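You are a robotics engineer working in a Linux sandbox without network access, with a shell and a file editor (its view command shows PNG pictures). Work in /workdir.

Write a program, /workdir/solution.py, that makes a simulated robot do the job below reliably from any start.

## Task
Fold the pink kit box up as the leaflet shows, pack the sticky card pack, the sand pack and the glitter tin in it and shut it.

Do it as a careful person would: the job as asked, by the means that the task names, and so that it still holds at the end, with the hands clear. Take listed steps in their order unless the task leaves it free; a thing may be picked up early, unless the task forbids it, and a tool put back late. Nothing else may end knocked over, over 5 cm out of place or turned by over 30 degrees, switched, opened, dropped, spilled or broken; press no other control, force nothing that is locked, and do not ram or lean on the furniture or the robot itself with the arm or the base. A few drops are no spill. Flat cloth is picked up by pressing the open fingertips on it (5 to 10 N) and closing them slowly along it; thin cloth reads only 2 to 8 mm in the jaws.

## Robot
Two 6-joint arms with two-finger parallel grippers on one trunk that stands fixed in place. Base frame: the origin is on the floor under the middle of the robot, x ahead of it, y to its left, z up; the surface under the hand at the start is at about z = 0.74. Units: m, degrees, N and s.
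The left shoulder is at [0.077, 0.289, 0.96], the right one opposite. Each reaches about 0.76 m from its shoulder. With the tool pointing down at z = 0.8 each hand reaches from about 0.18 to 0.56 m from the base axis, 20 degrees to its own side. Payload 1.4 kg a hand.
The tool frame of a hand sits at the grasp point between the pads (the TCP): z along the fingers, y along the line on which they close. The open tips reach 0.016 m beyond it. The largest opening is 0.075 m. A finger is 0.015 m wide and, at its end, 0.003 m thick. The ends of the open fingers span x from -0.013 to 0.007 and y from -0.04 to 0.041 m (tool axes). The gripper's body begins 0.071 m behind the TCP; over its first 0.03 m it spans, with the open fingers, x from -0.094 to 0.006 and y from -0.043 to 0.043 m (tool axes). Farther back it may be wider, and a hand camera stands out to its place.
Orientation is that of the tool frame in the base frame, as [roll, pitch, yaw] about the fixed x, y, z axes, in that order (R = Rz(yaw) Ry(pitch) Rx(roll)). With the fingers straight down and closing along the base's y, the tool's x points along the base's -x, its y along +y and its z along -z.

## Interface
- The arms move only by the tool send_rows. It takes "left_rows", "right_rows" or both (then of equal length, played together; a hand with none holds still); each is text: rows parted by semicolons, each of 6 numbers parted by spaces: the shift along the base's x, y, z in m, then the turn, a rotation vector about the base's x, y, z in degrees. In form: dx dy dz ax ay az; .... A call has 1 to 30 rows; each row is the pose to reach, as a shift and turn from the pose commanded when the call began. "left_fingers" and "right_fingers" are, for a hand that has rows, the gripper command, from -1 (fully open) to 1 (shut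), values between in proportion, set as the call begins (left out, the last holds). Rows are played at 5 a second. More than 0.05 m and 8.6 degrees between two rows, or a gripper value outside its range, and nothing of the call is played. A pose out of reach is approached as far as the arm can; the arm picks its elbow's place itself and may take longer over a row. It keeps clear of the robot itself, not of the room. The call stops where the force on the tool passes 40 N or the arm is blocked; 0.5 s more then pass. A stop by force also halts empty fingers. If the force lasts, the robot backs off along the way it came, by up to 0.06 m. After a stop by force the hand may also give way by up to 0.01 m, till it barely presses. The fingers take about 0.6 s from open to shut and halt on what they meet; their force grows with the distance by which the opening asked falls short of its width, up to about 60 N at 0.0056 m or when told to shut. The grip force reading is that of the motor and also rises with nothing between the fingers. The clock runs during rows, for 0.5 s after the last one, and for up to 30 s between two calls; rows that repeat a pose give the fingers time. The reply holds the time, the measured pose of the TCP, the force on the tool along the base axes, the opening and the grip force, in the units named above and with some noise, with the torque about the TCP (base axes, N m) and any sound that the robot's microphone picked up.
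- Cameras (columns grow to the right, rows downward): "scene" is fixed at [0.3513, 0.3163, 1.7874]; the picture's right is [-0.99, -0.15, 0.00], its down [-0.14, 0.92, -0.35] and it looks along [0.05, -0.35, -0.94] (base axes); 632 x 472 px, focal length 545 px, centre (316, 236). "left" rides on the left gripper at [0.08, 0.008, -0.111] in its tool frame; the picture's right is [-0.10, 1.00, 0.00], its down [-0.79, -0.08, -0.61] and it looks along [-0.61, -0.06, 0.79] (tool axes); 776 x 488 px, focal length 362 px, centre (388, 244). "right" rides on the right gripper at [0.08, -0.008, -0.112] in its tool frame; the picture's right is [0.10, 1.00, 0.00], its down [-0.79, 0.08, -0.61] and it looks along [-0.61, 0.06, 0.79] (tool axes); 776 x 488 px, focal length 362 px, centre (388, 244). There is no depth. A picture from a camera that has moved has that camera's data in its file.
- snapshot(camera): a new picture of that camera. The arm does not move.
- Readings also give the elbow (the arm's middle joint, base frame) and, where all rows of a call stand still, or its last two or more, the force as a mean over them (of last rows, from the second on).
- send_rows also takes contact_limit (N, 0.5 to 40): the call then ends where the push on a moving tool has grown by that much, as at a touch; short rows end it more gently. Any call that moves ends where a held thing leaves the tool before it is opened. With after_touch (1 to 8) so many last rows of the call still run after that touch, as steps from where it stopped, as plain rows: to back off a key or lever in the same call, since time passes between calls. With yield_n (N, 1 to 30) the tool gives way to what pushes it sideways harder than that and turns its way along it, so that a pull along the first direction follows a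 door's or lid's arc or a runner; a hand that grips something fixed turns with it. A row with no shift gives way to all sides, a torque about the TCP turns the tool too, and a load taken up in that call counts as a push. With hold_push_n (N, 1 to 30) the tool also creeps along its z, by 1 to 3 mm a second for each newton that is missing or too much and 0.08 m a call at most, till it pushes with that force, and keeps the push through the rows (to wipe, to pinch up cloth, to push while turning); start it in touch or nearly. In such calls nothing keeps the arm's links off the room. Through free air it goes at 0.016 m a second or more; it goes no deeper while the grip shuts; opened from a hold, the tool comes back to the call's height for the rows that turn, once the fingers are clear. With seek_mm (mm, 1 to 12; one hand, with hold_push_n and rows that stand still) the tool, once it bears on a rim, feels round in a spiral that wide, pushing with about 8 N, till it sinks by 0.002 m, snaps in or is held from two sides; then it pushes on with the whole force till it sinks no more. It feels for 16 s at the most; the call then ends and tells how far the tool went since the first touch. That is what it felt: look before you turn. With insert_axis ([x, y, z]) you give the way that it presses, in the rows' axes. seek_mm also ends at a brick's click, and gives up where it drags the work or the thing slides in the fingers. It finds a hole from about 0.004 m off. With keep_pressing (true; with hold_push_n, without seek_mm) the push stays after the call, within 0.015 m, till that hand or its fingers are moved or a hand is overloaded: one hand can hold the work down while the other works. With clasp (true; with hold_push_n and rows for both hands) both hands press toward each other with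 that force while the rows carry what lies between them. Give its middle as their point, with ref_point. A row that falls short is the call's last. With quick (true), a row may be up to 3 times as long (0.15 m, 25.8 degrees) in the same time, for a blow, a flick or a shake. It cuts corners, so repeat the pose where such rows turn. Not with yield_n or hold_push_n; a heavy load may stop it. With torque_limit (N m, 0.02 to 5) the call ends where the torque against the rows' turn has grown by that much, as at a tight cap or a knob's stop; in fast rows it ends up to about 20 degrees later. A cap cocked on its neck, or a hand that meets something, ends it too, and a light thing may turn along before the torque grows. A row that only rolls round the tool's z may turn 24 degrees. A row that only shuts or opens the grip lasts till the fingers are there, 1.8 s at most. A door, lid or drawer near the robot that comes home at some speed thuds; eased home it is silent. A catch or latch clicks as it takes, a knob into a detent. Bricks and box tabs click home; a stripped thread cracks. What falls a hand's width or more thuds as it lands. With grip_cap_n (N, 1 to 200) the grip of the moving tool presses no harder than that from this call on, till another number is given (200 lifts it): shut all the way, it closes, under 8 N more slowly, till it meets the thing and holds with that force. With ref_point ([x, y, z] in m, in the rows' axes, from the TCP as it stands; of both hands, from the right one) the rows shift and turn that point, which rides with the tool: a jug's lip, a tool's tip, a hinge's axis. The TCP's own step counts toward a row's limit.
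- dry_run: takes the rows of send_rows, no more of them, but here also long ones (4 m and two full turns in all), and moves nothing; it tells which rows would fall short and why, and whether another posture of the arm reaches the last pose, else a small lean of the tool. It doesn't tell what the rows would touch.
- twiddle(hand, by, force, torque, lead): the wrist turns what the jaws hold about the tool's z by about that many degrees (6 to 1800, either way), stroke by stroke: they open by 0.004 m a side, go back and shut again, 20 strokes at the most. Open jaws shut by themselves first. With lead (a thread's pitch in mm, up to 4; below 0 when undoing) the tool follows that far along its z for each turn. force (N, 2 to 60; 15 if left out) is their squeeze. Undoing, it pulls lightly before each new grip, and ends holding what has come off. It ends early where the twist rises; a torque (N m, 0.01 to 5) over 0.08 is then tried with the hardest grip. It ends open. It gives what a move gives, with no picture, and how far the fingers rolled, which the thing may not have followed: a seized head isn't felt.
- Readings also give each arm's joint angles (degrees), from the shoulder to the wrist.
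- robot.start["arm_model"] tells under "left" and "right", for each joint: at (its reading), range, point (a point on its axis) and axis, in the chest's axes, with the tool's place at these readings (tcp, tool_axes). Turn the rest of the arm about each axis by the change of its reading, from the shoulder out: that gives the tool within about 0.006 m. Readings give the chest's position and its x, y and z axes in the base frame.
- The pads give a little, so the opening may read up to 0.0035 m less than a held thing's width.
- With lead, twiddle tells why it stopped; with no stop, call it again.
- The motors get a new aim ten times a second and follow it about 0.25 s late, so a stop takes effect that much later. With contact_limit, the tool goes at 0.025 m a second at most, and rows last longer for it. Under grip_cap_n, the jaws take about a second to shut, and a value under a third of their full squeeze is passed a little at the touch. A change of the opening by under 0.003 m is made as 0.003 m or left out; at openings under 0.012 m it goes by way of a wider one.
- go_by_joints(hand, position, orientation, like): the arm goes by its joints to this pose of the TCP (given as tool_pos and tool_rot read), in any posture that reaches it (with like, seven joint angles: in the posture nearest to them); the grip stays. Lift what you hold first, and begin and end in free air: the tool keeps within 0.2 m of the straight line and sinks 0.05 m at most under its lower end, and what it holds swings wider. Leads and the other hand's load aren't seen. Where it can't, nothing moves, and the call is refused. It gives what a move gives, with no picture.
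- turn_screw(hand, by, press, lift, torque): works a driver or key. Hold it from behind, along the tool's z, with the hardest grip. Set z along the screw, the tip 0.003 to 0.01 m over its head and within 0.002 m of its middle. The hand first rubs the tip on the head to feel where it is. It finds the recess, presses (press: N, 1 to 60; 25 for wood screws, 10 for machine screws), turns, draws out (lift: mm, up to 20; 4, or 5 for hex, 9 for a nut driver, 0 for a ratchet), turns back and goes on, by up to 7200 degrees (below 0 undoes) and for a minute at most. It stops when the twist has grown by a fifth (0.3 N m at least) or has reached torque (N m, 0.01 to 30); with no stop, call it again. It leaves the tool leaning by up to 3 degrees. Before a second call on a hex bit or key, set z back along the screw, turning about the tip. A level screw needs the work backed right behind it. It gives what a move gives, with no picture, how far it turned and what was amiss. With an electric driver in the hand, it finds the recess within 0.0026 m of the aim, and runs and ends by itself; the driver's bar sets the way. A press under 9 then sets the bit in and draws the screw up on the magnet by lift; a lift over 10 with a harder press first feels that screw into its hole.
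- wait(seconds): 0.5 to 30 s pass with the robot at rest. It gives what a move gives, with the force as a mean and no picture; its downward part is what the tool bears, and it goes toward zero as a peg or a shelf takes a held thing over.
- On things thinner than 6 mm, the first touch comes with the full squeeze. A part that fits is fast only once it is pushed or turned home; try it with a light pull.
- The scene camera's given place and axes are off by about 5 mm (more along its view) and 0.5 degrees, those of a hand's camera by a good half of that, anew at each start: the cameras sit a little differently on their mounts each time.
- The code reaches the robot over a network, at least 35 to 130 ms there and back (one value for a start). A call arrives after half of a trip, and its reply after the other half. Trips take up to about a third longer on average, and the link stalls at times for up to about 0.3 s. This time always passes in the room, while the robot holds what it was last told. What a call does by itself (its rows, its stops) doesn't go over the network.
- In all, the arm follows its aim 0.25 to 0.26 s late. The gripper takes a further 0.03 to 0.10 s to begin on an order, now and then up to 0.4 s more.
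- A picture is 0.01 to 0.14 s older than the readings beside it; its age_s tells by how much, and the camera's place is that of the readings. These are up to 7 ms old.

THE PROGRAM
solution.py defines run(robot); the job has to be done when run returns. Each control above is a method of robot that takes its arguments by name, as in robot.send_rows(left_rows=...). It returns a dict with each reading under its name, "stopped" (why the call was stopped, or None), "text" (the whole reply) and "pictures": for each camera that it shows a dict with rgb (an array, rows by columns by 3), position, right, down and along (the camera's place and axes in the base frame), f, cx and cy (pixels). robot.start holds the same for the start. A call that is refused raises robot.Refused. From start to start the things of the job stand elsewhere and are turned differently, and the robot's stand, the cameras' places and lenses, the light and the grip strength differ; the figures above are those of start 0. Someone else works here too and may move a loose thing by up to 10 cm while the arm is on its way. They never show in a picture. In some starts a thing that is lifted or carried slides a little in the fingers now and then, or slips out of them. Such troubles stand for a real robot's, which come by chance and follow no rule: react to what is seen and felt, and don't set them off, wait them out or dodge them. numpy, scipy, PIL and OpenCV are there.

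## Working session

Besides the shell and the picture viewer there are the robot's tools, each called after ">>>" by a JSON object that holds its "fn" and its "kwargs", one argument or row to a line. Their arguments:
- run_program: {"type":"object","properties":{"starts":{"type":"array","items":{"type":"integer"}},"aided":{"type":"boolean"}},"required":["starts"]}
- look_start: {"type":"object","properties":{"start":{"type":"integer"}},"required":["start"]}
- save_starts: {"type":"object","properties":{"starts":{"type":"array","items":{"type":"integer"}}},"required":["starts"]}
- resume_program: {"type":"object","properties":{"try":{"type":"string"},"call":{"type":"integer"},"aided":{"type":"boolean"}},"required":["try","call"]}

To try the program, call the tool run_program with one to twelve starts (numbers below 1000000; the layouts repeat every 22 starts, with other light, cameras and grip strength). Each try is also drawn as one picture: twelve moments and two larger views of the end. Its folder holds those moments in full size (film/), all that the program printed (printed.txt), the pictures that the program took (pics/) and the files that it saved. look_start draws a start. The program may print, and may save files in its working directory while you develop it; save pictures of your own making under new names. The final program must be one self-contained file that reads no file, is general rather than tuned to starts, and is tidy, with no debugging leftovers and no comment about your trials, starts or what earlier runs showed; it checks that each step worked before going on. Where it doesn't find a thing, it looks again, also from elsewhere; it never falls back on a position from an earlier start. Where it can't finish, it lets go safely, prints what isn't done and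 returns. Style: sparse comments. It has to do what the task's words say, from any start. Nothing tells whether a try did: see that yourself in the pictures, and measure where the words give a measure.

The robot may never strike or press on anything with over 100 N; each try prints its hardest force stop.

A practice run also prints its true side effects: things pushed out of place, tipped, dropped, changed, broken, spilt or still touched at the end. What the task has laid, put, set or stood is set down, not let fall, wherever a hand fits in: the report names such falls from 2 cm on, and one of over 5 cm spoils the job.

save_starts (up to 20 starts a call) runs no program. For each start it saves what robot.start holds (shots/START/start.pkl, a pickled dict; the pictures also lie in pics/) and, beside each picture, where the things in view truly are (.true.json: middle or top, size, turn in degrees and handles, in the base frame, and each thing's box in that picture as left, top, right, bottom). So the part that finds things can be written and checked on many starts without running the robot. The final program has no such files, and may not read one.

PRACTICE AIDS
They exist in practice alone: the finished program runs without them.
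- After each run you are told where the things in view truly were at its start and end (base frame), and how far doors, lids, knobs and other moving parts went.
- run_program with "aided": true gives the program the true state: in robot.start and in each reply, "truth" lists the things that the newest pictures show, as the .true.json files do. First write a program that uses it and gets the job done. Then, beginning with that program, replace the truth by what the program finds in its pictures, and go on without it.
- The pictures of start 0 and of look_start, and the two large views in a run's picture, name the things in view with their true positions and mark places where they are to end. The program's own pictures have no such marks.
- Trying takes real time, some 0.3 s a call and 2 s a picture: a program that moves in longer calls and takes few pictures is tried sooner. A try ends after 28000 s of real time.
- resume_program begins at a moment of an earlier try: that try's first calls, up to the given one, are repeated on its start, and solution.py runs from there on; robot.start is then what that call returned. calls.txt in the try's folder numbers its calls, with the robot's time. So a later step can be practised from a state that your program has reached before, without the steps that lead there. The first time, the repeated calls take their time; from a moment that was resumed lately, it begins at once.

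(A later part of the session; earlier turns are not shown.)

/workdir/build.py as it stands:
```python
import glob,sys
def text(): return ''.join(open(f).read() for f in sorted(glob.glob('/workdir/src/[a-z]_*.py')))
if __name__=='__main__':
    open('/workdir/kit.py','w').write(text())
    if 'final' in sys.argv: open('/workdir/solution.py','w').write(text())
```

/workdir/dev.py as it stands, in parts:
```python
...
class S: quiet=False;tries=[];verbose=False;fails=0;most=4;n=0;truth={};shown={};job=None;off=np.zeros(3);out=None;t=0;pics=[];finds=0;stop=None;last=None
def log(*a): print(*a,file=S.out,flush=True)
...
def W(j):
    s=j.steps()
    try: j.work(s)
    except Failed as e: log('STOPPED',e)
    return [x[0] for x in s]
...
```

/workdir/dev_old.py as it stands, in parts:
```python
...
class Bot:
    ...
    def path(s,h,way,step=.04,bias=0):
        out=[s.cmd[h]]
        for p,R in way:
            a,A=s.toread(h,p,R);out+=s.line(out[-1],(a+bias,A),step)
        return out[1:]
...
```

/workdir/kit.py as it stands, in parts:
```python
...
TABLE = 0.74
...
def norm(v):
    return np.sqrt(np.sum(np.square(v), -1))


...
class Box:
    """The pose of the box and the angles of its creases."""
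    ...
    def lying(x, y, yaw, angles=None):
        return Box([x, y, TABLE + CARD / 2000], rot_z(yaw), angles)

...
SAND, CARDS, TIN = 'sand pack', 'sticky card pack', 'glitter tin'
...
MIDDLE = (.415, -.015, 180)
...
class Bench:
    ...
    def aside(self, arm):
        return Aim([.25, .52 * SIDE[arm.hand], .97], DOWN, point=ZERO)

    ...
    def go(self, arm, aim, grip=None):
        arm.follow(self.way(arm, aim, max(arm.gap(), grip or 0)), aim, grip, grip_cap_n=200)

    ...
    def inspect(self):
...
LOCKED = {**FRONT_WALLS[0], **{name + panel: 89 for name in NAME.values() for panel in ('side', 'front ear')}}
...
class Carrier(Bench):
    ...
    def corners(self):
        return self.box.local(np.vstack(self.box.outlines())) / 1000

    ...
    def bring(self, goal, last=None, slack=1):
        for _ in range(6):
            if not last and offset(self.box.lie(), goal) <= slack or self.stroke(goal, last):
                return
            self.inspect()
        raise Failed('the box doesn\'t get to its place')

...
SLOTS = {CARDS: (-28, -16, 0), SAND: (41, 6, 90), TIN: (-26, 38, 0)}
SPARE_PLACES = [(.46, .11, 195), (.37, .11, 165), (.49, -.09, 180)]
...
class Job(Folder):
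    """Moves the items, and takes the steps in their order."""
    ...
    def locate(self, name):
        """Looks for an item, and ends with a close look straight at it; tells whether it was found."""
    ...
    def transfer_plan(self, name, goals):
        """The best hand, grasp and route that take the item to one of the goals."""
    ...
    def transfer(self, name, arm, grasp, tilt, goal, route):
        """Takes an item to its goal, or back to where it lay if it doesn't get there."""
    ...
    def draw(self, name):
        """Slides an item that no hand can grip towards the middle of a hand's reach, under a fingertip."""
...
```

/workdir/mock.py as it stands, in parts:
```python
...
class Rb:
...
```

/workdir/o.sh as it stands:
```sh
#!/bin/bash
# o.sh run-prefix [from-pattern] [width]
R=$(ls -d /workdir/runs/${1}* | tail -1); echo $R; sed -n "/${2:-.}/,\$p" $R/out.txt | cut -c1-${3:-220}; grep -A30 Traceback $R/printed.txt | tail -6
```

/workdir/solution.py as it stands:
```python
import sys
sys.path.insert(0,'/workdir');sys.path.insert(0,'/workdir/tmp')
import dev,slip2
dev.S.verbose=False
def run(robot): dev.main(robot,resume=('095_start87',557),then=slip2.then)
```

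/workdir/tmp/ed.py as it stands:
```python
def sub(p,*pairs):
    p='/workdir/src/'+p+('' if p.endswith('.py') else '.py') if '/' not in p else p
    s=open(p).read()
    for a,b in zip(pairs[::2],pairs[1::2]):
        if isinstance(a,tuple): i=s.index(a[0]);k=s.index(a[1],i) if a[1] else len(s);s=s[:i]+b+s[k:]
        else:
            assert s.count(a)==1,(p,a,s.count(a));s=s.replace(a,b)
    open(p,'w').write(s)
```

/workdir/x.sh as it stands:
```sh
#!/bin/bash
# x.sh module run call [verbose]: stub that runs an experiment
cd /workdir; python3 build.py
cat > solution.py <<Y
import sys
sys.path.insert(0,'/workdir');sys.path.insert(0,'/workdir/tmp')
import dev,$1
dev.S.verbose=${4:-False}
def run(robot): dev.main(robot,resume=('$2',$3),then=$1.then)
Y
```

>>> {"fn": "resume_program", "kwargs": {
  "try": "095_start87",
  "call": 557,
  "aided": true
}}

```text
start 87: the program ran to its end; ended at 1099 s after 257 calls; force stops 0; side effects: kit cards was dropped, not set down; kit sand was dropped, not set down; sticky card pack was let fall 5 cm into its place; sand pack was let fall 6 cm into its place; picture: runs/107_start87/film.png
truly, at the start (base frame, m): pink kit box middle [0.31, -0.125, 0.741], turned -78.0 degrees; sticky card pack middle [0.353, -0.371, 0.748], turned -47.0 degrees; pink kit box inside top [0.312, -0.124, 0.743], turned -78.0 degrees; sand pack middle [0.407, 0.087, 0.749], turned 9.0 degrees; glitter tin middle [0.265, 0.144, 0.749], turned 59.0 degrees; pink kit box left side middle [0.29, -0.028, 0.741], turned to 0.0 degrees (shut 90.0, open 0.0); pink kit box left front ear middle [0.198, -0.047, 0.741], turned to -0.0 degrees (shut 90.0, open 0.0); pink kit box left back ear middle [0.38, -0.01, 0.741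], turned to 0.0 degrees (shut 90.0, open 0.0); pink kit box right side middle [0.33, -0.222, 0.741], turned to -0.0 degrees (shut 90.0, open 0.0); pink kit box right front ear middle [0.238, -0.241, 0.741], turned to -0.0 degrees (shut 90.0, open 0.0); pink kit box right back ear middle [0.419, -0.203, 0.741], turned to 0.0 degrees (shut 90.0, open 0.0); pink kit box front wall middle [0.22, -0.143, 0.741], turned to -0.0 degrees (shut 90.0, open 0.0); pink kit box wall top middle [0.195, -0.148, 0.741], turned to -0.0 degrees (shut 90.0, open 0.0); pink kit box back wall middle [0.4, -0.106, 0.741], turned to -0.0 degrees (shut 90.0, open 0.0); pink kit box left lid wing middle [0.47, -0.001, 0.741], turned to 0.0 degrees (shut 90.0, open 0.0); pink kit box inner wall middle [0.17, -0.154, 0.741], turned to -0.0 degrees (shut 90.0, open 0.0)
truly, at the end (base frame, m): pink kit box inside top [0.413, 0.001, 0.743], turned -179.0 degrees; pink kit box wall top middle [0.412, 0.068, 0.787], turned to 80.2 degrees (shut 90.0, open 0.0); pink kit box back wall middle [0.414, -0.067, 0.764], turned to 88.8 degrees (shut 90.0, open 0.0); pink kit box front wall middle [0.412, 0.072, 0.764], turned to 89.4 degrees (shut 90.0, open 0.0); pink kit box inner wall middle [0.412, 0.065, 0.765], turned to 98.8 degrees (shut 90.0, open 0.0); pink kit box lid middle [0.413, -0.004, 0.786], turned to 91.8 degrees (shut 90.0, open 0.0); pink kit box right lid wing middle [0.34, -0.002, 0.769], turned to 87.5 degrees (shut 90.0, open 0.0); pink kit box right side middle [0.336, 0.001, 0.764], turned to 89.1 degrees (shut 90.0, open 0.0); pink kit box left side middle [0.49, 0.004, 0.764], turned to 89.1 degrees (shut 90.0, open 0.0)
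truly, parts that move: pink kit box left side turns from 90 (shut) to 0 (open) degrees: 0 at the start, 0 to 149.8 on the way, 89.1 at the end; pink kit box left front ear turns from 90 (shut) to 0 (open) degrees: -0 at the start, -32.6 to 156.5 on the way, 89.6 at the end; pink kit box left back ear turns from 90 (shut) to 0 (open) degrees: 0 at the start, -33.2 to 161.2 on the way, 89.5 at the end; pink kit box right side turns from 90 (shut) to 0 (open) degrees: -0 at the start, -0 to 149.3 on the way, 89.1 at the end; pink kit box right front ear turns from 90 (shut) to 0 (open) degrees: -0 at the start, -30.5 to 155.9 on the way, 89.6 at the end; pink kit box right back ear turns from 90 (shut) to 0 (open) degrees: 0 at the start, -31.1 to 161.5 on the way, 89.5 at the end; pink kit box front wall turns from 90 (shut) to 0 (open) degrees: -0 at the start, -0 to 90.6 on the way, 89.4 at the end; pink kit box wall top turns from 90 (shut) to 0 (open) degrees: -0 at the start, -0 to 93.7 on the way, 80.2 at the end
Trouble: sabotage
Trouble: sabotage
Trouble: sabotage
```

```bash
cd /workdir && ./o.sh 107 . 150 | grep -v "settle:" | sed '/=== .* shut/,/^LEFT/d' | head -80
```

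```text
/workdir/runs/107_start87
=== #558 pack  t=780 real=1 [416 -18 -180]
#562 spot scp right [373 -454 133 740] err [-4 1] 0 
#566 spot scp right [374 -455 133 740] err [-4 0] 0 
#574 pack:2285 R e[0 2 -1] F[0 -1 1] g51.2 scp=[450 1 809 1 1]
#576 grip:384>pack R e[1 0 -2] F[1 1 10] g70.2 scp=[450 2 751 1 0]
!!! FAILED  sabotage pack:2285>transfer:15
#584 look slr 0.99 moved[1 0] -0.2 err[-1 1] -1  
=== #585 pack  t=816 real=34 [415 -18 180]
#589 spot scp left [448 -3 0 742] err [2 -3] -1 
#593 spot scp left [448 -2 0 742] err [2 -2] -1 
#601 transfer:2194>check_packed L e[2 1 -3] F[0 -1 4] g51.2 scp=[444 2 809 0 1]
#605 look ls 0.96 moved[1 0] 0.4 err[0 1] -1  
#609 transfer:2210>check_packed L e[3 0 0] F[-1 0 0] g51.2 scp=[443 3 762 1 1]
#612 transfer:2212>check_packed L e[0 -1 0] F[0 0 -3] g51.2 scp=[444 2 752 1 1]
#618 look slr 0.99 moved[0 0] -0.0 err[0 1] -1  
=== #619 pack  t=852 real=67 [415 -18 -180]
#623 spot scp left [442 -2 0 742] err [2 -3] -1 
#627 look slr 0.99 moved[0 0] -0.0 err[0 1] -1  
=== #628 pack  t=862 real=75 [415 -18 -180]
#632 spot sp left [376 385 9 740] err [3 -2] -1 
#636 spot sp left [376 385 9 740] err [3 -2] -1 
#644 pack:2285 L e[2 3 0] F[-1 -1 2] g39.3 sp=[376 -25 814 -89 1]
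#647 grip:384>pack L e[0 -1 0] F[0 -1 -1] g70.4 sp=[378 -22 752 -89 0]
!!! FAILED  sabotage pack:2285>transfer:15
#652 look slr 0.99 moved[0 0] -0.1 err[0 1] -1  
=== #653 pack  t=894 real=101 [415 -18 -180]
#657 spot sp left [375 -26 270 742] err [1 -2] -1 
#661 spot sp left [373 -26 270 742] err [-2 -3] -1 
#666 pick_up:2166>transfer L e[2 -2 2] F[-1 1 4] g49.0 sp=[375 -22 752 -89 0]
#669 transfer:2194>check_packed L e[-1 2 -2] F[0 -1 3] g39.3 sp=[378 -24 806 -89 0]
#673 look ls 0.94 moved[3 -1] -0.1 err[0 0] -1  
#674 transfer:2208>check_packed L e[2 -1 -2] F[-1 1 6] g39.3 sp=[374 -18 806 -89 0]
#677 transfer:2210>check_packed L e[2 0 1] F[-1 0 0] g39.3 sp=[374 -20 761 -89 0]
#680 transfer:2212>check_packed L e[1 -2 1] F[0 0 -5] g39.3 sp=[374 -20 752 -89 0]
#681 grip:384>transfer L e[1 -1 3] F[-1 0 -6] g47.3 BOX=[414 -15 741 -180 0]
#686 look slr 0.99 moved[1 1] -0.4 err[-1 1] -0  
=== #687 pack  t=929 real=138 [412 -18 180]
#691 spot sp left [370 -22 270 742] err [1 0] 0 
#695 look slr 0.99 moved[0 0] 0.1 err[-1 1] -0  
=== #696 pack  t=939 real=148 [411 -18 180]
#700 spot gt left [485 383 0 740] err [2 -3] -59 
#704 spot gt left [486 385 0 740] err [2 -1] -59 
#712 pack:2285 L e[2 0 -2] F[1 -3 10] g36.0 gt=[441 -57 806 58 1]
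#715 grip:384>pack L e[3 -1 -2] F[-1 0 -3] g70.0 gt=[441 -54 752 59 0]
!!! FAILED  sabotage pack:2285>transfer:15
#720 look slr 0.98 moved[0 0] 0.0 err[-1 1] -0  
=== #721 pack  t=974 real=181 [411 -18 180]
#725 spot gt right [440 -56 0 742] err [3 -1] -59 
#729 spot gt right [437 -55 0 742] err [-1 0] -59 
#737 transfer:2194>check_packed R e[0 0 -3] F[0 1 -3] g36.0 gt=[440 -55 805 59 1]
#741 look rs 0.99 moved[1 -2] 0.3 err[0 -1] 0   gt=[441 -54 808 58 0]
#745 transfer:2210>check_packed R e[1 1 0] F[0 0 -1] g36.0 gt=[440 -53 763 59 0]
#748 transfer:2212>check_packed R e[2 1 0] F[-1 0 0] g36.0 gt=[439 -53 754 58 0]
#754 look slr 0.99 moved[0 3] -0.3 err[0 2] -0  
=== #755 pack  t=1010 real=218 [411 -18 180]
#759 spot gt right [437 -55 0 742] err [0 -1] -58 
#763 look slr 0.98 moved[0 0] -0.1 err[0 2] -0  
END t=1099 real=334 calls=814 rs=89 rfe=90 rbe=90 fw=89 wt=80 iw=99 bw=89 rlw=88 ls=89 lfe=90 l=92 lbe=90 llw=88 lf=88
```

```bash
cd /workdir && cat > tmp/e111.py <<'E'
import sys;sys.path.insert(0,'/workdir/tmp')
from ed import sub
sub('h_pack',
"            self.fallen.add(name)\n","","        self.fallen.discard(name)\n","",
"if it has fallen in or lies in the lid's way, and if the fingers fit round it.","if it lies off its place or in the lid's way, and if the fingers fit round it.",
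"amiss = name in self.fallen or np.any(","amiss = norm(corners.mean(0) - SLOTS[name][:2]) > 15 or np.any(")
sub('f_bench',"self.seen, self.fallen, self.packed, self.regrips = {}, set(), set(), set(), Counter()","self.seen, self.packed, self.regrips = {}, set(), set(), Counter()")
E
python3 tmp/e111.py; python3 build.py; cat > tmp/sp.py <<'E'
import sys;sys.path.insert(0,'/workdir')
from mock import *
A={**LOCKED,'left back ear':90,'right back ear':90,'back wall':24,'lid':3,'left lid wing':87,'right lid wing':87,'lid flap':69}
for p in SPARE_PLACES:
    j=Job(Rb(107));j.box=Box.lying(.415,-.015,180,A);j.notes=[]
    for a in j.arms: j.go(a,j.aside(a))
    j.bring(p);j.inspect();j.bring(MIDDLE);print(p,j.notes)
E
python3 tmp/sp.py; cat > tmp/hide.py <<'E'
import dev
from kit import *
def then(self):
    self.bring((.46,.11,195));self.inspect();self.locate(CARDS)
    self.transfer(CARDS,*self.transfer_plan(CARDS,[(0,(.375,-.165,None,TABLE))]));self.inspect()
    self.bring(MIDDLE);self.inspect();dev.log('HIDDEN');dev.S.most=8
    self.items[CARDS]=(.44,0,0,TABLE+.0024)
    return dev.W(self)
E
./x.sh hide 095_start87 557
```

```text
(0.46, 0.11, 195) ['l0(46 11 -165)3', 'l0(42 -2 180)3']
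(0.37, 0.11, 165) ['l0(37 11 165)3', 'l0(42 -2 180)3']
(0.49, -0.09, 180) ['l0(49 -9 180)2', 'l0(42 -2 180)2']
```

>>> {"fn": "resume_program", "kwargs": {
  "try": "095_start87",
  "call": 557,
  "aided": true
}}

```text
start 87: the program ran to its end; ended at 1290 s after 401 calls; force stops 0; side effects: none; picture: runs/108_start87/film.png
truly, at the start (base frame, m): pink kit box middle [0.31, -0.125, 0.741], turned -78.0 degrees; sticky card pack middle [0.353, -0.371, 0.748], turned -47.0 degrees; pink kit box inside top [0.312, -0.124, 0.743], turned -78.0 degrees; sand pack middle [0.407, 0.087, 0.749], turned 9.0 degrees; glitter tin middle [0.265, 0.144, 0.749], turned 59.0 degrees; pink kit box left side middle [0.29, -0.028, 0.741], turned to 0.0 degrees (shut 90.0, open 0.0); pink kit box left front ear middle [0.198, -0.047, 0.741], turned to -0.0 degrees (shut 90.0, open 0.0); pink kit box left back ear middle [0.38, -0.01, 0.741], turned to 0.0 degrees (shut 90.0, open 0.0); pink kit box right side middle [0.33, -0.222, 0.741], turned to -0.0 degrees (shut 90.0, open 0.0); pink kit box right front ear middle [0.238, -0.241, 0.741], turned to -0.0 degrees (shut 90.0, open 0.0); pink kit box right back ear middle [0.419, -0.203, 0.741], turned to 0.0 degrees (shut 90.0, open 0.0); pink kit box front wall middle [0.22, -0.143, 0.741], turned to -0.0 degrees (shut 90.0, open 0.0); pink kit box wall top middle [0.195, -0.148, 0.741], turned to -0.0 degrees (shut 90.0, open 0.0); pink kit box back wall middle [0.4, -0.106, 0.741], turned to -0.0 degrees (shut 90.0, open 0.0); pink kit box left lid wing middle [0.47, -0.001, 0.741], turned to 0.0 degrees (shut 90.0, open 0.0); pink kit box inner wall middle [0.17, -0.154, 0.741], turned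 to -0.0 degrees (shut 90.0, open 0.0)
truly, at the end (base frame, m): pink kit box inside top [0.415, 0.002, 0.743], turned -178.0 degrees; pink kit box wall top middle [0.412, 0.069, 0.787], turned to 78.9 degrees (shut 90.0, open 0.0); pink kit box front wall middle [0.412, 0.073, 0.764], turned to 89.5 degrees (shut 90.0, open 0.0); pink kit box back wall middle [0.418, -0.067, 0.764], turned to 87.2 degrees (shut 90.0, open 0.0); pink kit box inner wall middle [0.412, 0.066, 0.766], turned to 100.0 degrees (shut 90.0, open 0.0); pink kit box lid flap middle [0.413, 0.061, 0.768], turned to 86.5 degrees (shut 90.0, open 0.0); pink kit box right lid wing middle [0.342, -0.004, 0.769], turned to 87.5 degrees (shut 90.0, open 0.0); pink kit box lid middle [0.415, -0.004, 0.786], turned to 93.0 degrees (shut 90.0, open 0.0); pink kit box right side middle [0.338, 0.0, 0.764], turned to 89.2 degrees (shut 90.0, open 0.0); pink kit box left side middle [0.492, 0.006, 0.764], turned to 89.2 degrees (shut 90.0, open 0.0)
truly, parts that move: pink kit box left side turns from 90 (shut) to 0 (open) degrees: 0 at the start, 0 to 89.2 on the way, 89.2 at the end; pink kit box left front ear turns from 90 (shut) to 0 (open) degrees: -0 at the start, -0 to 90.2 on the way, 89.6 at the end; pink kit box left back ear turns from 90 (shut) to 0 (open) degrees: 0 at the start, 0 to 90.6 on the way, 90.3 at the end; pink kit box right side turns from 90 (shut) to 0 (open) degrees: -0 at the start, -0 to 89.2 on the way, 89.2 at the end; pink kit box right front ear turns from 90 (shut) to 0 (open) degrees: -0 at the start, -0 to 89.7 on the way, 89.7 at the end; pink kit box right back ear turns from 90 (shut) to 0 (open) degrees: 0 at the start, 0 to 90.4 on the way, 90.1 at the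 end; pink kit box front wall turns from 90 (shut) to 0 (open) degrees: -0 at the start, -0 to 90.6 on the way, 89.5 at the end; pink kit box wall top turns from 90 (shut) to 0 (open) degrees: -0 at the start, -0 to 80.2 on the way, 78.9 at the end
The sticky card pack isn't seen.
```

```bash
cd /workdir && ./o.sh 108 . 150 | grep -v "settle:" | sed '/=== .* shut/,/^LEFT/d' | head -90
```

```text
/workdir/runs/108_start87
#559 look l 0.92 moved[0 -2] -0.3 err[-1 0] -1  
#566 carry:1576>stroke L e[0 1 -1] F[0 -1 2] g8.7 BOX=[464 115 746 -163 1]
#569 carry:1579>stroke L e[2 -1 0] F[-1 0 0] g8.7 BOX=[459 114 742 -165 0]
#576 look slr 0.99 moved[2 -2] 0.2 err[-1 2] 0  
#579 look slr 0.99 moved[0 0] 0.1 err[-1 2] 0  
#583 spot scp right [374 -454 133 740] err [-4 1] 0 
#587 spot scp right [375 -454 133 740] err [-3 1] 0 
#595 transfer:2193 R e[1 0 -2] F[0 0 7] g51.2 scp=[378 -163 779 -46 1]
#599 transfer:2208 R e[3 0 -2] F[0 1 9] g51.2 scp=[377 -164 757 -47 0]
#602 transfer:2210 R e[1 -1 -1] F[0 0 5] g51.2 scp=[377 -162 748 -46 0]
#608 look slr 0.99 moved[-1 1] -0.1 err[-1 2] 0 l+5  
#610 look l 0.96 moved[3 0] -0.7 err[1 2] -1 l+4  
#617 carry:1576>stroke L e[1 1 0] F[0 -1 6] g8.7 BOX=[419 -14 749 -180 0]
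#620 carry:1579>stroke L e[1 0 0] F[-1 0 0] g8.7 BOX=[419 -12 743 -179 1]
#627 look slr 0.99 moved[-2 -1] 0.1 err[0 1] 0  
#630 look slr 0.99 moved[0 0] 0.1 err[0 0] 0  
HIDDEN
=== #631 pack  t=863 real=91 [416 -14 -180]
#731 look l 0.88 moved[0 0] -0.5 err[0 0] -0  
#738 carry:1576>stroke L e[4 0 0] F[-1 -1 -3] g8.7 BOX=[367 115 746 166 1]
#741 carry:1579>stroke L e[2 1 1] F[-1 -1 0] g8.7 BOX=[368 114 743 165 0]
#749 look slr 0.99 moved[3 0] 0.4 err[-2 1] -1  
#752 look slr 0.99 moved[0 0] -0.0 err[-2 1] -1  
=== #753 pack  t=1022 real=232 [367 110 165]
#764 spot scp right [373 -164 133 740] err [-2 0] -1 
#768 spot scp right [373 -164 133 740] err [-2 0] -1 
#776 transfer:2193>pack R e[-29 188 64] F[-2 -1 6] g51.3 q[45 43 68 73 97 -42] miss[-15.8 -17.6  17.8  11.9  -3.5  62.2] scp=[384 -68 877 88 0] bw=32
#777 transfer:2193>pack R e[0 2 -1] F[0 0 2] g51.3 scp=[401 119 812 165 0]
#781 look rs 0.97 moved[0 -1] -0.0 err[-2 0] -1  
#785 transfer:2208>pack R e[2 2 -4] F[1 1 7] g51.3 scp=[401 120 758 166 0]
#788 transfer:2210>pack R e[0 2 -1] F[0 0 1] g51.3 scp=[401 120 751 165 0]
#794 look slr 0.99 moved[0 -2] -0.7 err[-2 1] -0  
=== #795 pack  t=1078 real=293 [368 113 165]
#799 spot scp left [398 118 165 742] err [1 -2] 0 
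#803 look slr 1.00 moved[1 0] 0.0 err[-1 1] -0  
=== #804 pack  t=1088 real=303 [367 113 165]
#806 look l 0.96 moved[0 -1] -0.7 err[-1 0] -1  
#813 carry:1576>stroke L e[-1 2 -2] F[0 -1 7] g8.7 BOX=[418 -14 747 -180 0] scp=[447 0 757 -180 0]
#816 carry:1579>stroke L e[1 1 -1] F[-1 -1 -2] g8.7 BOX=[418 -12 742 -179 0] scp=[446 1 751 -180 0]
#823 look slr 0.99 moved[0 0] 0.3 err[0 1] -1  
#827 spot sp left [376 385 9 740] err [3 -2] -1 
#831 spot sp left [376 385 10 740] err [3 -2] 0 
#839 transfer:2193>pack L e[2 2 -2] F[-1 -1 2] g39.4 sp=[376 -23 814 -89 1]
#843 look ls 0.93 moved[-1 0] 0.1 err[-1 1] -1  
#847 transfer:2208>pack L e[2 -1 0] F[-1 0 0] g39.4 sp=[376 -20 763 -90 0]
#850 transfer:2210>pack L e[-1 0 0] F[0 0 -2] g39.4 sp=[378 -22 754 -90 0]
#856 look slr 0.97 moved[2 0] -0.1 err[-1 1] -1  
=== #857 pack  t=1148 real=377 [414 -15 -180]
#861 spot sp left [374 -25 270 742] err [1 -1] -1 
#865 look slr 0.99 moved[1 1] 0.1 err[0 2] -0  
=== #866 pack  t=1158 real=386 [413 -15 -179]
#870 spot gt left [484 383 0 740] err [1 -3] -59 
#874 spot gt left [486 385 0 740] err [2 -1] -59 
#882 transfer:2193>pack L e[0 3 1] F[0 -2 3] g36.0 gt=[444 -55 805 58 1]
#885 look ls 0.93 moved[0 -1] -0.1 err[-1 1] -1   gt=[444 -52 804 59 0]
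#889 transfer:2208>pack L e[4 0 -3] F[-1 -1 3] g36.0 gt=[442 -51 759 58 0]
#892 transfer:2210>pack L e[2 -1 -1] F[0 0 1] g36.0 gt=[444 -50 752 59 0]
#898 look slr 0.98 moved[-1 0] -0.0 err[-1 1] -1  
=== #899 pack  t=1199 real=428 [414 -15 -180]
#902 spot gt right [442 -54 0 742] err [1 -2] -59 
#906 look slr 0.98 moved[0 0] -0.2 err[-1 1] -1  
END t=1290 real=551 calls=958 rs=89 rfe=90 rbe=90 fw=90 wt=79 iw=100 bw=87 rlw=88 ls=89 lfe=90 l=93 lbe=90 llw=88 lf=86
```

```bash
cd /workdir && cat > tmp/drw.py <<'E'
import dev
from kit import *
def then(self):
    for name in (TIN,CARDS):
        self.locate(name);self.draw(name);self.inspect();self.locate(name)
E
./x.sh drw 095_start87 557 True
```

```text
(no output)
```

>>> {"fn": "resume_program", "kwargs": {
  "try": "095_start87",
  "call": 557,
  "aided": true
}}

```text
start 87: the program ran to its end; ended at 827 s after 37 calls; force stops 0; side effects: none; picture: runs/109_start87/film.png
truly, at the start (base frame, m): pink kit box middle [0.31, -0.125, 0.741], turned -78.0 degrees; sticky card pack middle [0.353, -0.371, 0.748], turned -47.0 degrees; pink kit box inside top [0.312, -0.124, 0.743], turned -78.0 degrees; sand pack middle [0.407, 0.087, 0.749], turned 9.0 degrees; glitter tin middle [0.265, 0.144, 0.749], turned 59.0 degrees; pink kit box left side middle [0.29, -0.028, 0.741], turned to 0.0 degrees (shut 90.0, open 0.0); pink kit box left front ear middle [0.198, -0.047, 0.741], turned to -0.0 degrees (shut 90.0, open 0.0); pink kit box left back ear middle [0.38, -0.01, 0.741], turned to 0.0 degrees (shut 90.0, open 0.0); pink kit box right side middle [0.33, -0.222, 0.741], turned to -0.0 degrees (shut 90.0, open 0.0); pink kit box right front ear middle [0.238, -0.241, 0.741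], turned to -0.0 degrees (shut 90.0, open 0.0); pink kit box right back ear middle [0.419, -0.203, 0.741], turned to 0.0 degrees (shut 90.0, open 0.0); pink kit box front wall middle [0.22, -0.143, 0.741], turned to -0.0 degrees (shut 90.0, open 0.0); pink kit box wall top middle [0.195, -0.148, 0.741], turned to -0.0 degrees (shut 90.0, open 0.0); pink kit box back wall middle [0.4, -0.106, 0.741], turned to -0.0 degrees (shut 90.0, open 0.0); pink kit box left lid wing middle [0.47, -0.001, 0.741], turned to 0.0 degrees (shut 90.0, open 0.0); pink kit box inner wall middle [0.17, -0.154, 0.741], turned to -0.0 degrees (shut 90.0, open 0.0)
truly, at the end (base frame, m): pink kit box middle [0.418, -0.015, 0.741], turned -179.0 degrees; sticky card pack middle [0.415, -0.373, 0.748], turned -46.0 degrees; pink kit box inside top [0.419, -0.017, 0.743], turned -179.0 degrees; sand pack middle [0.369, 0.392, 0.749], turned 11.0 degrees; glitter tin middle [0.418, 0.361, 0.749], turned 51.0 degrees; pink kit box lid flap middle [0.421, -0.241, 0.83], turned to 68.4 degrees (shut 90.0, open 0.0); pink kit box lid middle [0.42, -0.184, 0.786], turned to -0.5 degrees (shut 90.0, open 0.0); pink kit box right lid wing middle [0.348, -0.18, 0.803], turned to 87.4 degrees (shut 90.0, open 0.0); pink kit box left lid wing middle [0.493, -0.179, 0.803], turned to 88.0 degrees (shut 90.0, open 0.0); pink kit box back wall middle [0.419, -0.105, 0.751], turned to 24.3 degrees (shut 90.0, open 0.0); pink kit box wall top middle [0.418, 0.051, 0.787], turned to 80.2 degrees (shut 90.0, open 0.0); pink kit box right back ear middle [0.368, -0.081, 0.764], turned to 90.4 degrees (shut 90.0, open 0.0); pink kit box front wall middle [0.418, 0.054, 0.764], turned to 89.4 degrees (shut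 90.0, open 0.0); pink kit box inner wall middle [0.418, 0.047, 0.765], turned to 98.8 degrees (shut 90.0, open 0.0); pink kit box left back ear middle [0.471, -0.08, 0.764], turned to 90.6 degrees (shut 90.0, open 0.0); pink kit box right side middle [0.342, -0.016, 0.764], turned to 88.8 degrees (shut 90.0, open 0.0)
truly, parts that move: pink kit box left side turns from 90 (shut) to 0 (open) degrees: 0 at the start, 0 to 88.8 on the way, 88.8 at the end; pink kit box left front ear turns from 90 (shut) to 0 (open) degrees: -0 at the start, -0 to -0 on the way, -0 at the end; pink kit box left back ear turns from 90 (shut) to 0 (open) degrees: 0 at the start, 0 to 90.6 on the way, 90.6 at the end; pink kit box right side turns from 90 (shut) to 0 (open) degrees: -0 at the start, -0 to 88.8 on the way, 88.8 at the end; pink kit box right front ear turns from 90 (shut) to 0 (open) degrees: -0 at the start, -0 to -0 on the way, -0 at the end; pink kit box right back ear turns from 90 (shut) to 0 (open) degrees: 0 at the start, 0 to 90.4 on the way, 90.4 at the end; pink kit box front wall turns from 90 (shut) to 0 (open) degrees: -0 at the start, -0 to 89.4 on the way, 89.4 at the end; pink kit box wall top turns from 90 (shut) to 0 (open) degrees: -0 at the start, -0 to 80.2 on the way, 80.2 at the end
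```

```bash
cd /workdir && ./o.sh 109 . 150 | grep -v "settle:"; sed -n '215,400p' src/g_fold.py
```

```text
/workdir/runs/109_start87
#561 spot gt left [486 382 0 740] err [2 -4] -59 
#563 land:1337>draw L e[5 1 -1] F[-2 0 6] g0.0
#566 land:1339>draw L e[1 0 3] F[0 0 -3] g0.0
#567 draw:2240 L e[-2 -1 1] F[0 0 1] g0.0 sp=[369 392 749 11 0] gt=[418 361 749 51 0]
#568 draw:2241 L e[-3 -1 -1] F[0 0 8] g0.0
#572 look slr 0.99 moved[0 0] 0.0 err[-1 1] -1  
#574 spot gt left [417 358 0 740] err [2 -1] -51 
#579 spot scp right [375 -455 133 740] err [-3 0] 0 
#581 land:1337>draw R e[4 0 1] F[-1 0 -2] g0.0
#584 land:1339>draw R e[1 0 3] F[0 0 -7] g0.0
#585 draw:2240 R e[4 0 1] F[-1 0 -3] g0.0 scp=[415 -373 748 -46 0]
#586 draw:2241 R e[-2 -1 -2] F[1 1 5] g0.0
#590 look slr 0.99 moved[1 0] 0.0 err[-1 1] -1  
#594 spot scp right [408 -374 133 740] err [-3 1] -1 
LEFT None
END t=827 real=40 calls=594 rs=89 rfe=90 rbe=90 fw=89 wt=80 iw=99 bw=24 rlw=87 ls=89 lfe=90 l=-0 lbe=91 llw=88 lf=68
class Folder(Carrier):
    """The folds, in the leaflet's order. Card springs back, so each is bent well past its angle."""

    def lever_plan(self, box):
        """The easiest way for one hand to lift a side's edge while the other holds the opposite side down."""
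        options, found = [], (0, None)
        for s in NAME:
            x, _, z = np.vstack(levered(box, s, 36).outlines()).T
            if np.any((x < STAND + .005) & (z > TABLE + .025)):
                continue
            for arm, camera, lean in product(self.arms, (1, -1), (0, 12, -12, 25)):
                poses = lever_poses(box, s, camera, lean)
                cost = abs(lean) / 6 + 100 * max(0, .3 - poses[0].p[0]) + self.random.uniform(0, .5)
                options.append((min(arm.ease(poses, 75, least=0), 14) - cost, Grip(arm, s, camera, lean), poses))
        for ease, grip, poses in ranked(options)[:5]:
            if ease <= found[0]:
                break
            holder, shapes = self.other(grip.arm), [grip.arm.shapes(pose, 75) for pose in poses[:4]]
            for y, (tilt, azimuth), roll in product((0, -30, 30), LEANS, (0, -60, 60)):
                at = box.at((-93 * grip.s, y, 1.2))
                aim = Aim(at, leaning(holder.hand, at, tilt, azimuth, roll), -18 * UP)
                value = min(holder.ease([aim, aim.lifted(50)], 0, least=0), ease) - abs(y) / 10
                if value > found[0]:
                    holding = holder.shapes(aim, 0)
                    above = holding[0][:, 2] > TABLE + .03
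                    value = min(value, *(500 * between(holding, each) - 8 for each in shapes), *(
                        800 * np.min((levered(box, grip.s, angle).distance(holding[0]) - RADII)[above]) - 2 for angle in (24, 36)))
                    found = best([found, (value, (grip, box.local(at), box.R.T @ aim.R))])
        return found

    def lever(self, grip, hold_at, hold_axes):
        """Lifts a side's edge with a fingertip, bends the opposite crease by it, and grips the raised side."""
        arm, holder, s = grip.arm, self.other(grip.arm), grip.s

        def edge(point, tilt=8, force=ZERO):
            return on_edge(self.box, s, grip.camera, grip.lean, point, tilt, force)
        self.reach(holder, lambda: self.box.aim(hold_at, hold_axes).lifted(50), 0)
        held = self.land(holder, self.box.aim(hold_at, hold_axes)).pressing(18)
        holder.move(held)
        self.reach(arm, lambda: edge((131 * s, 0, 60)), 75)
        landed = low = self.land(arm, edge((131 * s, 0, -1.2)))
        inwards = -s * self.box.R[:, 0]
        # As the joints turn back, their friction may lift the tip off the table.
        for way in (.002, .004):
            arm.move(low.moved(inwards * way, -3 * UP))
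            low = low.lifted(min(0, landed.p[2] - arm.where()[2]) * 1000)
        arm.move(*[low.moved(inwards * .01, inwards * push - 3 * UP) for push in (2, 4, 6, 8, 8)], step=.003)
        touch = np.array([self.box.local(arm.where())[0], 0, self.box.local(landed.p)[2]])
        arm.take_aim(edge(touch, force=-8 * s * X - 2.5 * UP))

        def lifting(angle, push=8):
            along, across = np.array([s * cos(angle), 0, sin(angle)]), np.array([-s * sin(angle), 0, cos(angle)])
            aim = edge(touch + (along - s * X) * 197.5, np.interp(angle, [12, 26], [8, 4]), across * min(1, angle / 20) - along * push)
            return aim, held.moved(force=held.force - .4 * aim.force * [1, 1, 0])
        self.link.together((arm, holder), [lifting(0)])
        self.link.together((arm, holder), map(lifting, np.r_[.6, 1.2, 2, 3.2, 4.6, np.linspace(7, 26, 9)]))
        self.link.wait(2)
        slid = norm(arm.where() - arm.aim.p) > .01
        self.link.together((arm, holder), [lifting(12), lifting(10, 0), (edge(touch + (20 * s, 0, 35)), held)], step=.015)
        if slid:
            raise Failed('the fingertip slid off the blank\'s edge')
        under = [edge(swung(s, angle, radius), 40, UP * angle / 8)
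                 for angle, radius in ((8, 222), (1.3, 213), (1.5, 190), (10, 178), (20, 178), (31, 178))]
        arm.move(*under[:2], step=.02)
        arm.settle()
        arm.move(*under[2:], step=.015)
        flat, opposite = self.box, NAME[-s] + 'side'
        arm.move(grip.pose(flat.tipped(opposite, 34), 12).pressing(-4), step=.012, grip=0)
        self.link.wait(1.5)
        self.pinch(arm)
        self.box = flat.tipped(opposite, 34)
        holder.move(held.moved(), held.back(60))
        self.rest(holder)
        self.box = flat
        self.expect({opposite: 15, NAME[s] + 'side': 38})
        arm.move(*[grip.pose(flat.tipped(opposite, 34 * (1 - t)), 12 + 76 * t).lifted(4) for t in np.linspace(.2, 1, 5)],
                 grip.pose(flat, 48).lifted(4), step=.02)
        self.release(arm, 30, 40)

    def fold_sides(self):
        lower, higher = sorted(self.angle(name + 'side') for name in NAME.values())
        if lower > 6 or higher > 30:
            return self.stroke(MIDDLE)
        ease, plan = self.lever_plan(self.box)
        if ease < 2:
            return self.drag(lambda box: self.lever_plan(box)[0] - 8 * abs(cos(box.yaw())), SPINS)
        self.lever(*plan)

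    def open_ears(self):
        return [(s, end) for end, s in product((1, -1), NAME) if self.angle(NAME[s] + END[end] + 'ear') < 72]

    def fold_ears(self):
        self.fold_ear(*self.open_ears()[0])

    def fold_ear(self, s, end):
        arm = self.right if end > 0 else self.left
        self.bring(MIDDLE)
        self.take(Grip(self.other(arm), s, -end, 35, -44 if end > 0 else 36), 8)

        def pushing(angle, off=5):
            return on_ear(self.box.bent({NAME[s] + 'side': 88}), s, end, angle, off)
        self.reach(arm, lambda: pushing(-11, 14).lifted(45), 0)
        arm.move(pushing(-11, 14), *map(pushing, np.linspace(-11, 159 + 2 * end, 18)))
        self.expect({NAME[s] + END[end] + 'ear': 90})
        self.link.wait(2.5)
        arm.move(*map(pushing, (135, 115, 95, 75)), pushing(75).lifted(50))
        self.release(self.other(arm))

    def front_locked(self):
        return self.angle('front wall') > 80 and self.angle('wall top') + self.angle('inner wall') > 150

    def lift_under(self, holder, arm, axes, outside, inside, lift):
        """The holder lifts the box, the other hand's shut fingers go under its end, and the box is set down on them."""
        held = holder.aim
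        self.reach(arm, lambda: self.box.aim((0, outside, 70), axes), 0)
        holder.move(held.lifted(lift), step=.02, holding=True)
        arm.move(self.box.aim((0, outside, 8), axes))
        arm.settle()
        arm.move(self.box.aim((0, inside, 8), axes))
        holder.move(held.moved(), held, step=.01)

    def raise_front(self):
        """Stands the front wall up, with the left hand behind it; gives how far the inner wall is rolled over."""
        arm, holder = self.left, self.right
        raised, rolled = self.angle('front wall'), self.angle('wall top') + self.angle('inner wall')
        if raised > 25 and rolled > 35:
            self.reach(arm, lambda: backing_front(self.box, 35).back(45), 62)
            arm.move(backing_front(self.box, 35), backing_front(self.box, 0).moved(force=self.box.R[:, 1] * 5), step=.012)
            self.expect({'front wall': 86})
            return 105 if rolled > 85 else 75
        if raised < 25:
            self.lift_under(holder, arm, from_front(57), -195, -150, 40)
        else:
            self.reach(arm, lambda: behind_front(self.box, raised - 15).back(40), 0)
        arm.move(*[behind_front(self.box, angle) for angle in range(15, 91, 15) if angle > raised - 25], step=.02)
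        self.expect({'front wall': 86, 'wall top': 6, 'inner wall': 6})
        self.look(arm, holder, moved=3)
        if self.angle('front wall') < 55:
            self.blocking = list(NAME) if self.angle('front wall') < 25 else []
            raise Failed('the front wall doesn\'t rise')
        return 0

    def fold_front(self):
        if self.blocking:
            return self.fold_ear(self.blocking.pop(), -1)
        self.bring(MIDDLE)
        self.take(Grip(self.right, 1, 1, 30, 30), 8)
        self.roll_in(self.raise_front())

    def roll_in(self, start):
        arm = self.left
        self.expect(*FRONT_WALLS)
        for angle in range(start, 166, 15):
            aim, gap = rolling(self.box, angle)
            arm.move(aim, grip=gap, step=.006)
        for _ in range(3):
            self.squeeze()
            if self.seat_tabs():
                break
        self.release(arm, 30, 50)
        self.release(self.right)
        self.note_lock()

    def squeeze(self):
        """Shuts the double wall; a pull helps its tabs over the base."""
        arm, closed = self.left, rolling(self.box, 180)[0]
        closed = closed.lifted(min(0, arm.where()[2] - closed.p[2]) * 1000)
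        for pull, cap in ((4, 30), (10, 50), (16, 50)):
            with suppress(Failed):
                arm.move(closed.pressing(-pull), grip=0, grip_cap_n=cap)
                arm.grip(0)
            if arm.gap() < 10:
                break

    def seat_tabs(self):
        """Presses on the pinched wall while the grip eases, which drags the tabs into their slots; tells if they caught."""
        arm, pinched = self.left, self.left.aim

        def here():
            return pinched.lifted((arm.where()[2] - pinched.p[2]) * 1000)
        for cap in (30, 24, 20, 17, 14, 12):
            if not self.tabs_home():
                with suppress(Failed):
                    arm.move(here().pressing(23), grip=0, grip_cap_n=cap)
                    arm.grip(0)
        arm.move(here(), grip=0, grip_cap_n=4)
```

```bash
cd /workdir && python3 build.py && (python3 mock.py '[0,2,4,6,8]' > tmp/m1.txt 2>&1 &) ; python3 mock.py '[1,3,5,9,10,15]' > tmp/m2.txt 2>&1; sleep 15; cat tmp/m1.txt tmp/m2.txt | sed -E 's/ (l|r)-?[01]\([^)]*\)[0-9]+//g; s/ lever\([^)]*\)//g' | cut -c1-200; python3 build.py final; cp solution.py old/solution_110.py; wc solution.py
```

```text
0 [  0.51  -0.08 -17.  ] [] [379, 2258] 44s sa:l(0, 0) st:r(180, 0) gl:l(180, 0) fold_sides 21s st:r(180, 12) sa:l(0, 0) gl:l(210, 24)
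2 [  0.46   0.06 -57.  ] [] [377, 2222] 38s sa:l(0, -12) st:r(180, 12) gl:l(0, 0) fold_sides 18s st:r(180, 12) sa:l(0, 0) gl:l(240, 24)
4 [  0.51  -0.07 -25.  ] [] [379, 2267] 40s sa:l(0, 24) st:r(0, 0) gl:l(0, 0) fold_sides 20s st:r(0, 12) sa:l(0, 0) gl:l(210, 24)
6 [  0.47  -0.12 -41.  ] [] [383, 2261] 45s sa:l(180, 24) st:r(0, 0) gl:l(0, 0) fold_sides 22s st:r(0, 12) sa:l(180, 0) gl:l(30, 24)
1 [  0.42  -0.04 -92.  ] [] [371, 2188] 25s sa:l(0, 24) st:r(180, 0) gl:l(180, 0) st:r(180, 12) sa:l(0, 0) gl:l(180, 24)
3 [   0.34   -0.06 -117.  ] [] [374, 2217] 37s st:r(0, 0) gl:l(0, 24) DRAG(35 -2 -117) fold_sides 18s st:r(0, 12) sa:l(0, 0) gl:l(0, 24)
5 [  0.47   0.08 131.  ] [] [371, 2251] 23s sa:l(0, 0) st:r(0, 12) gl:l(180, 0) st:r(0, 12) sa:l(0, 0) gl:l(30, 24)
9 [  0.41   0.01 -61.  ] [] [371, 2259] 29s sa:l(0, 0) st:r(0, 0) gl:l(120, 0) st:r(0, 12) sa:l(180, 0) gl:l(150, 24)
10 [ 0.4  -0.05 69.  ] [] [377, 2253] 26s sa:l(180, 0) st:r(0, 0) gl:l(0, 36) DRAG(46 -4 69) st:r(0, 12) sa:l(180, 0) gl:l(270, 24)
15 [ 0.5   0.07 99.  ] [] [358, 2122] 23s st:r(0, 12) gl:l(0, 0) st:r(0, 12) sa:l(180, 0) gl:l(30, 24)
  2334  13412 109726 solution.py
```

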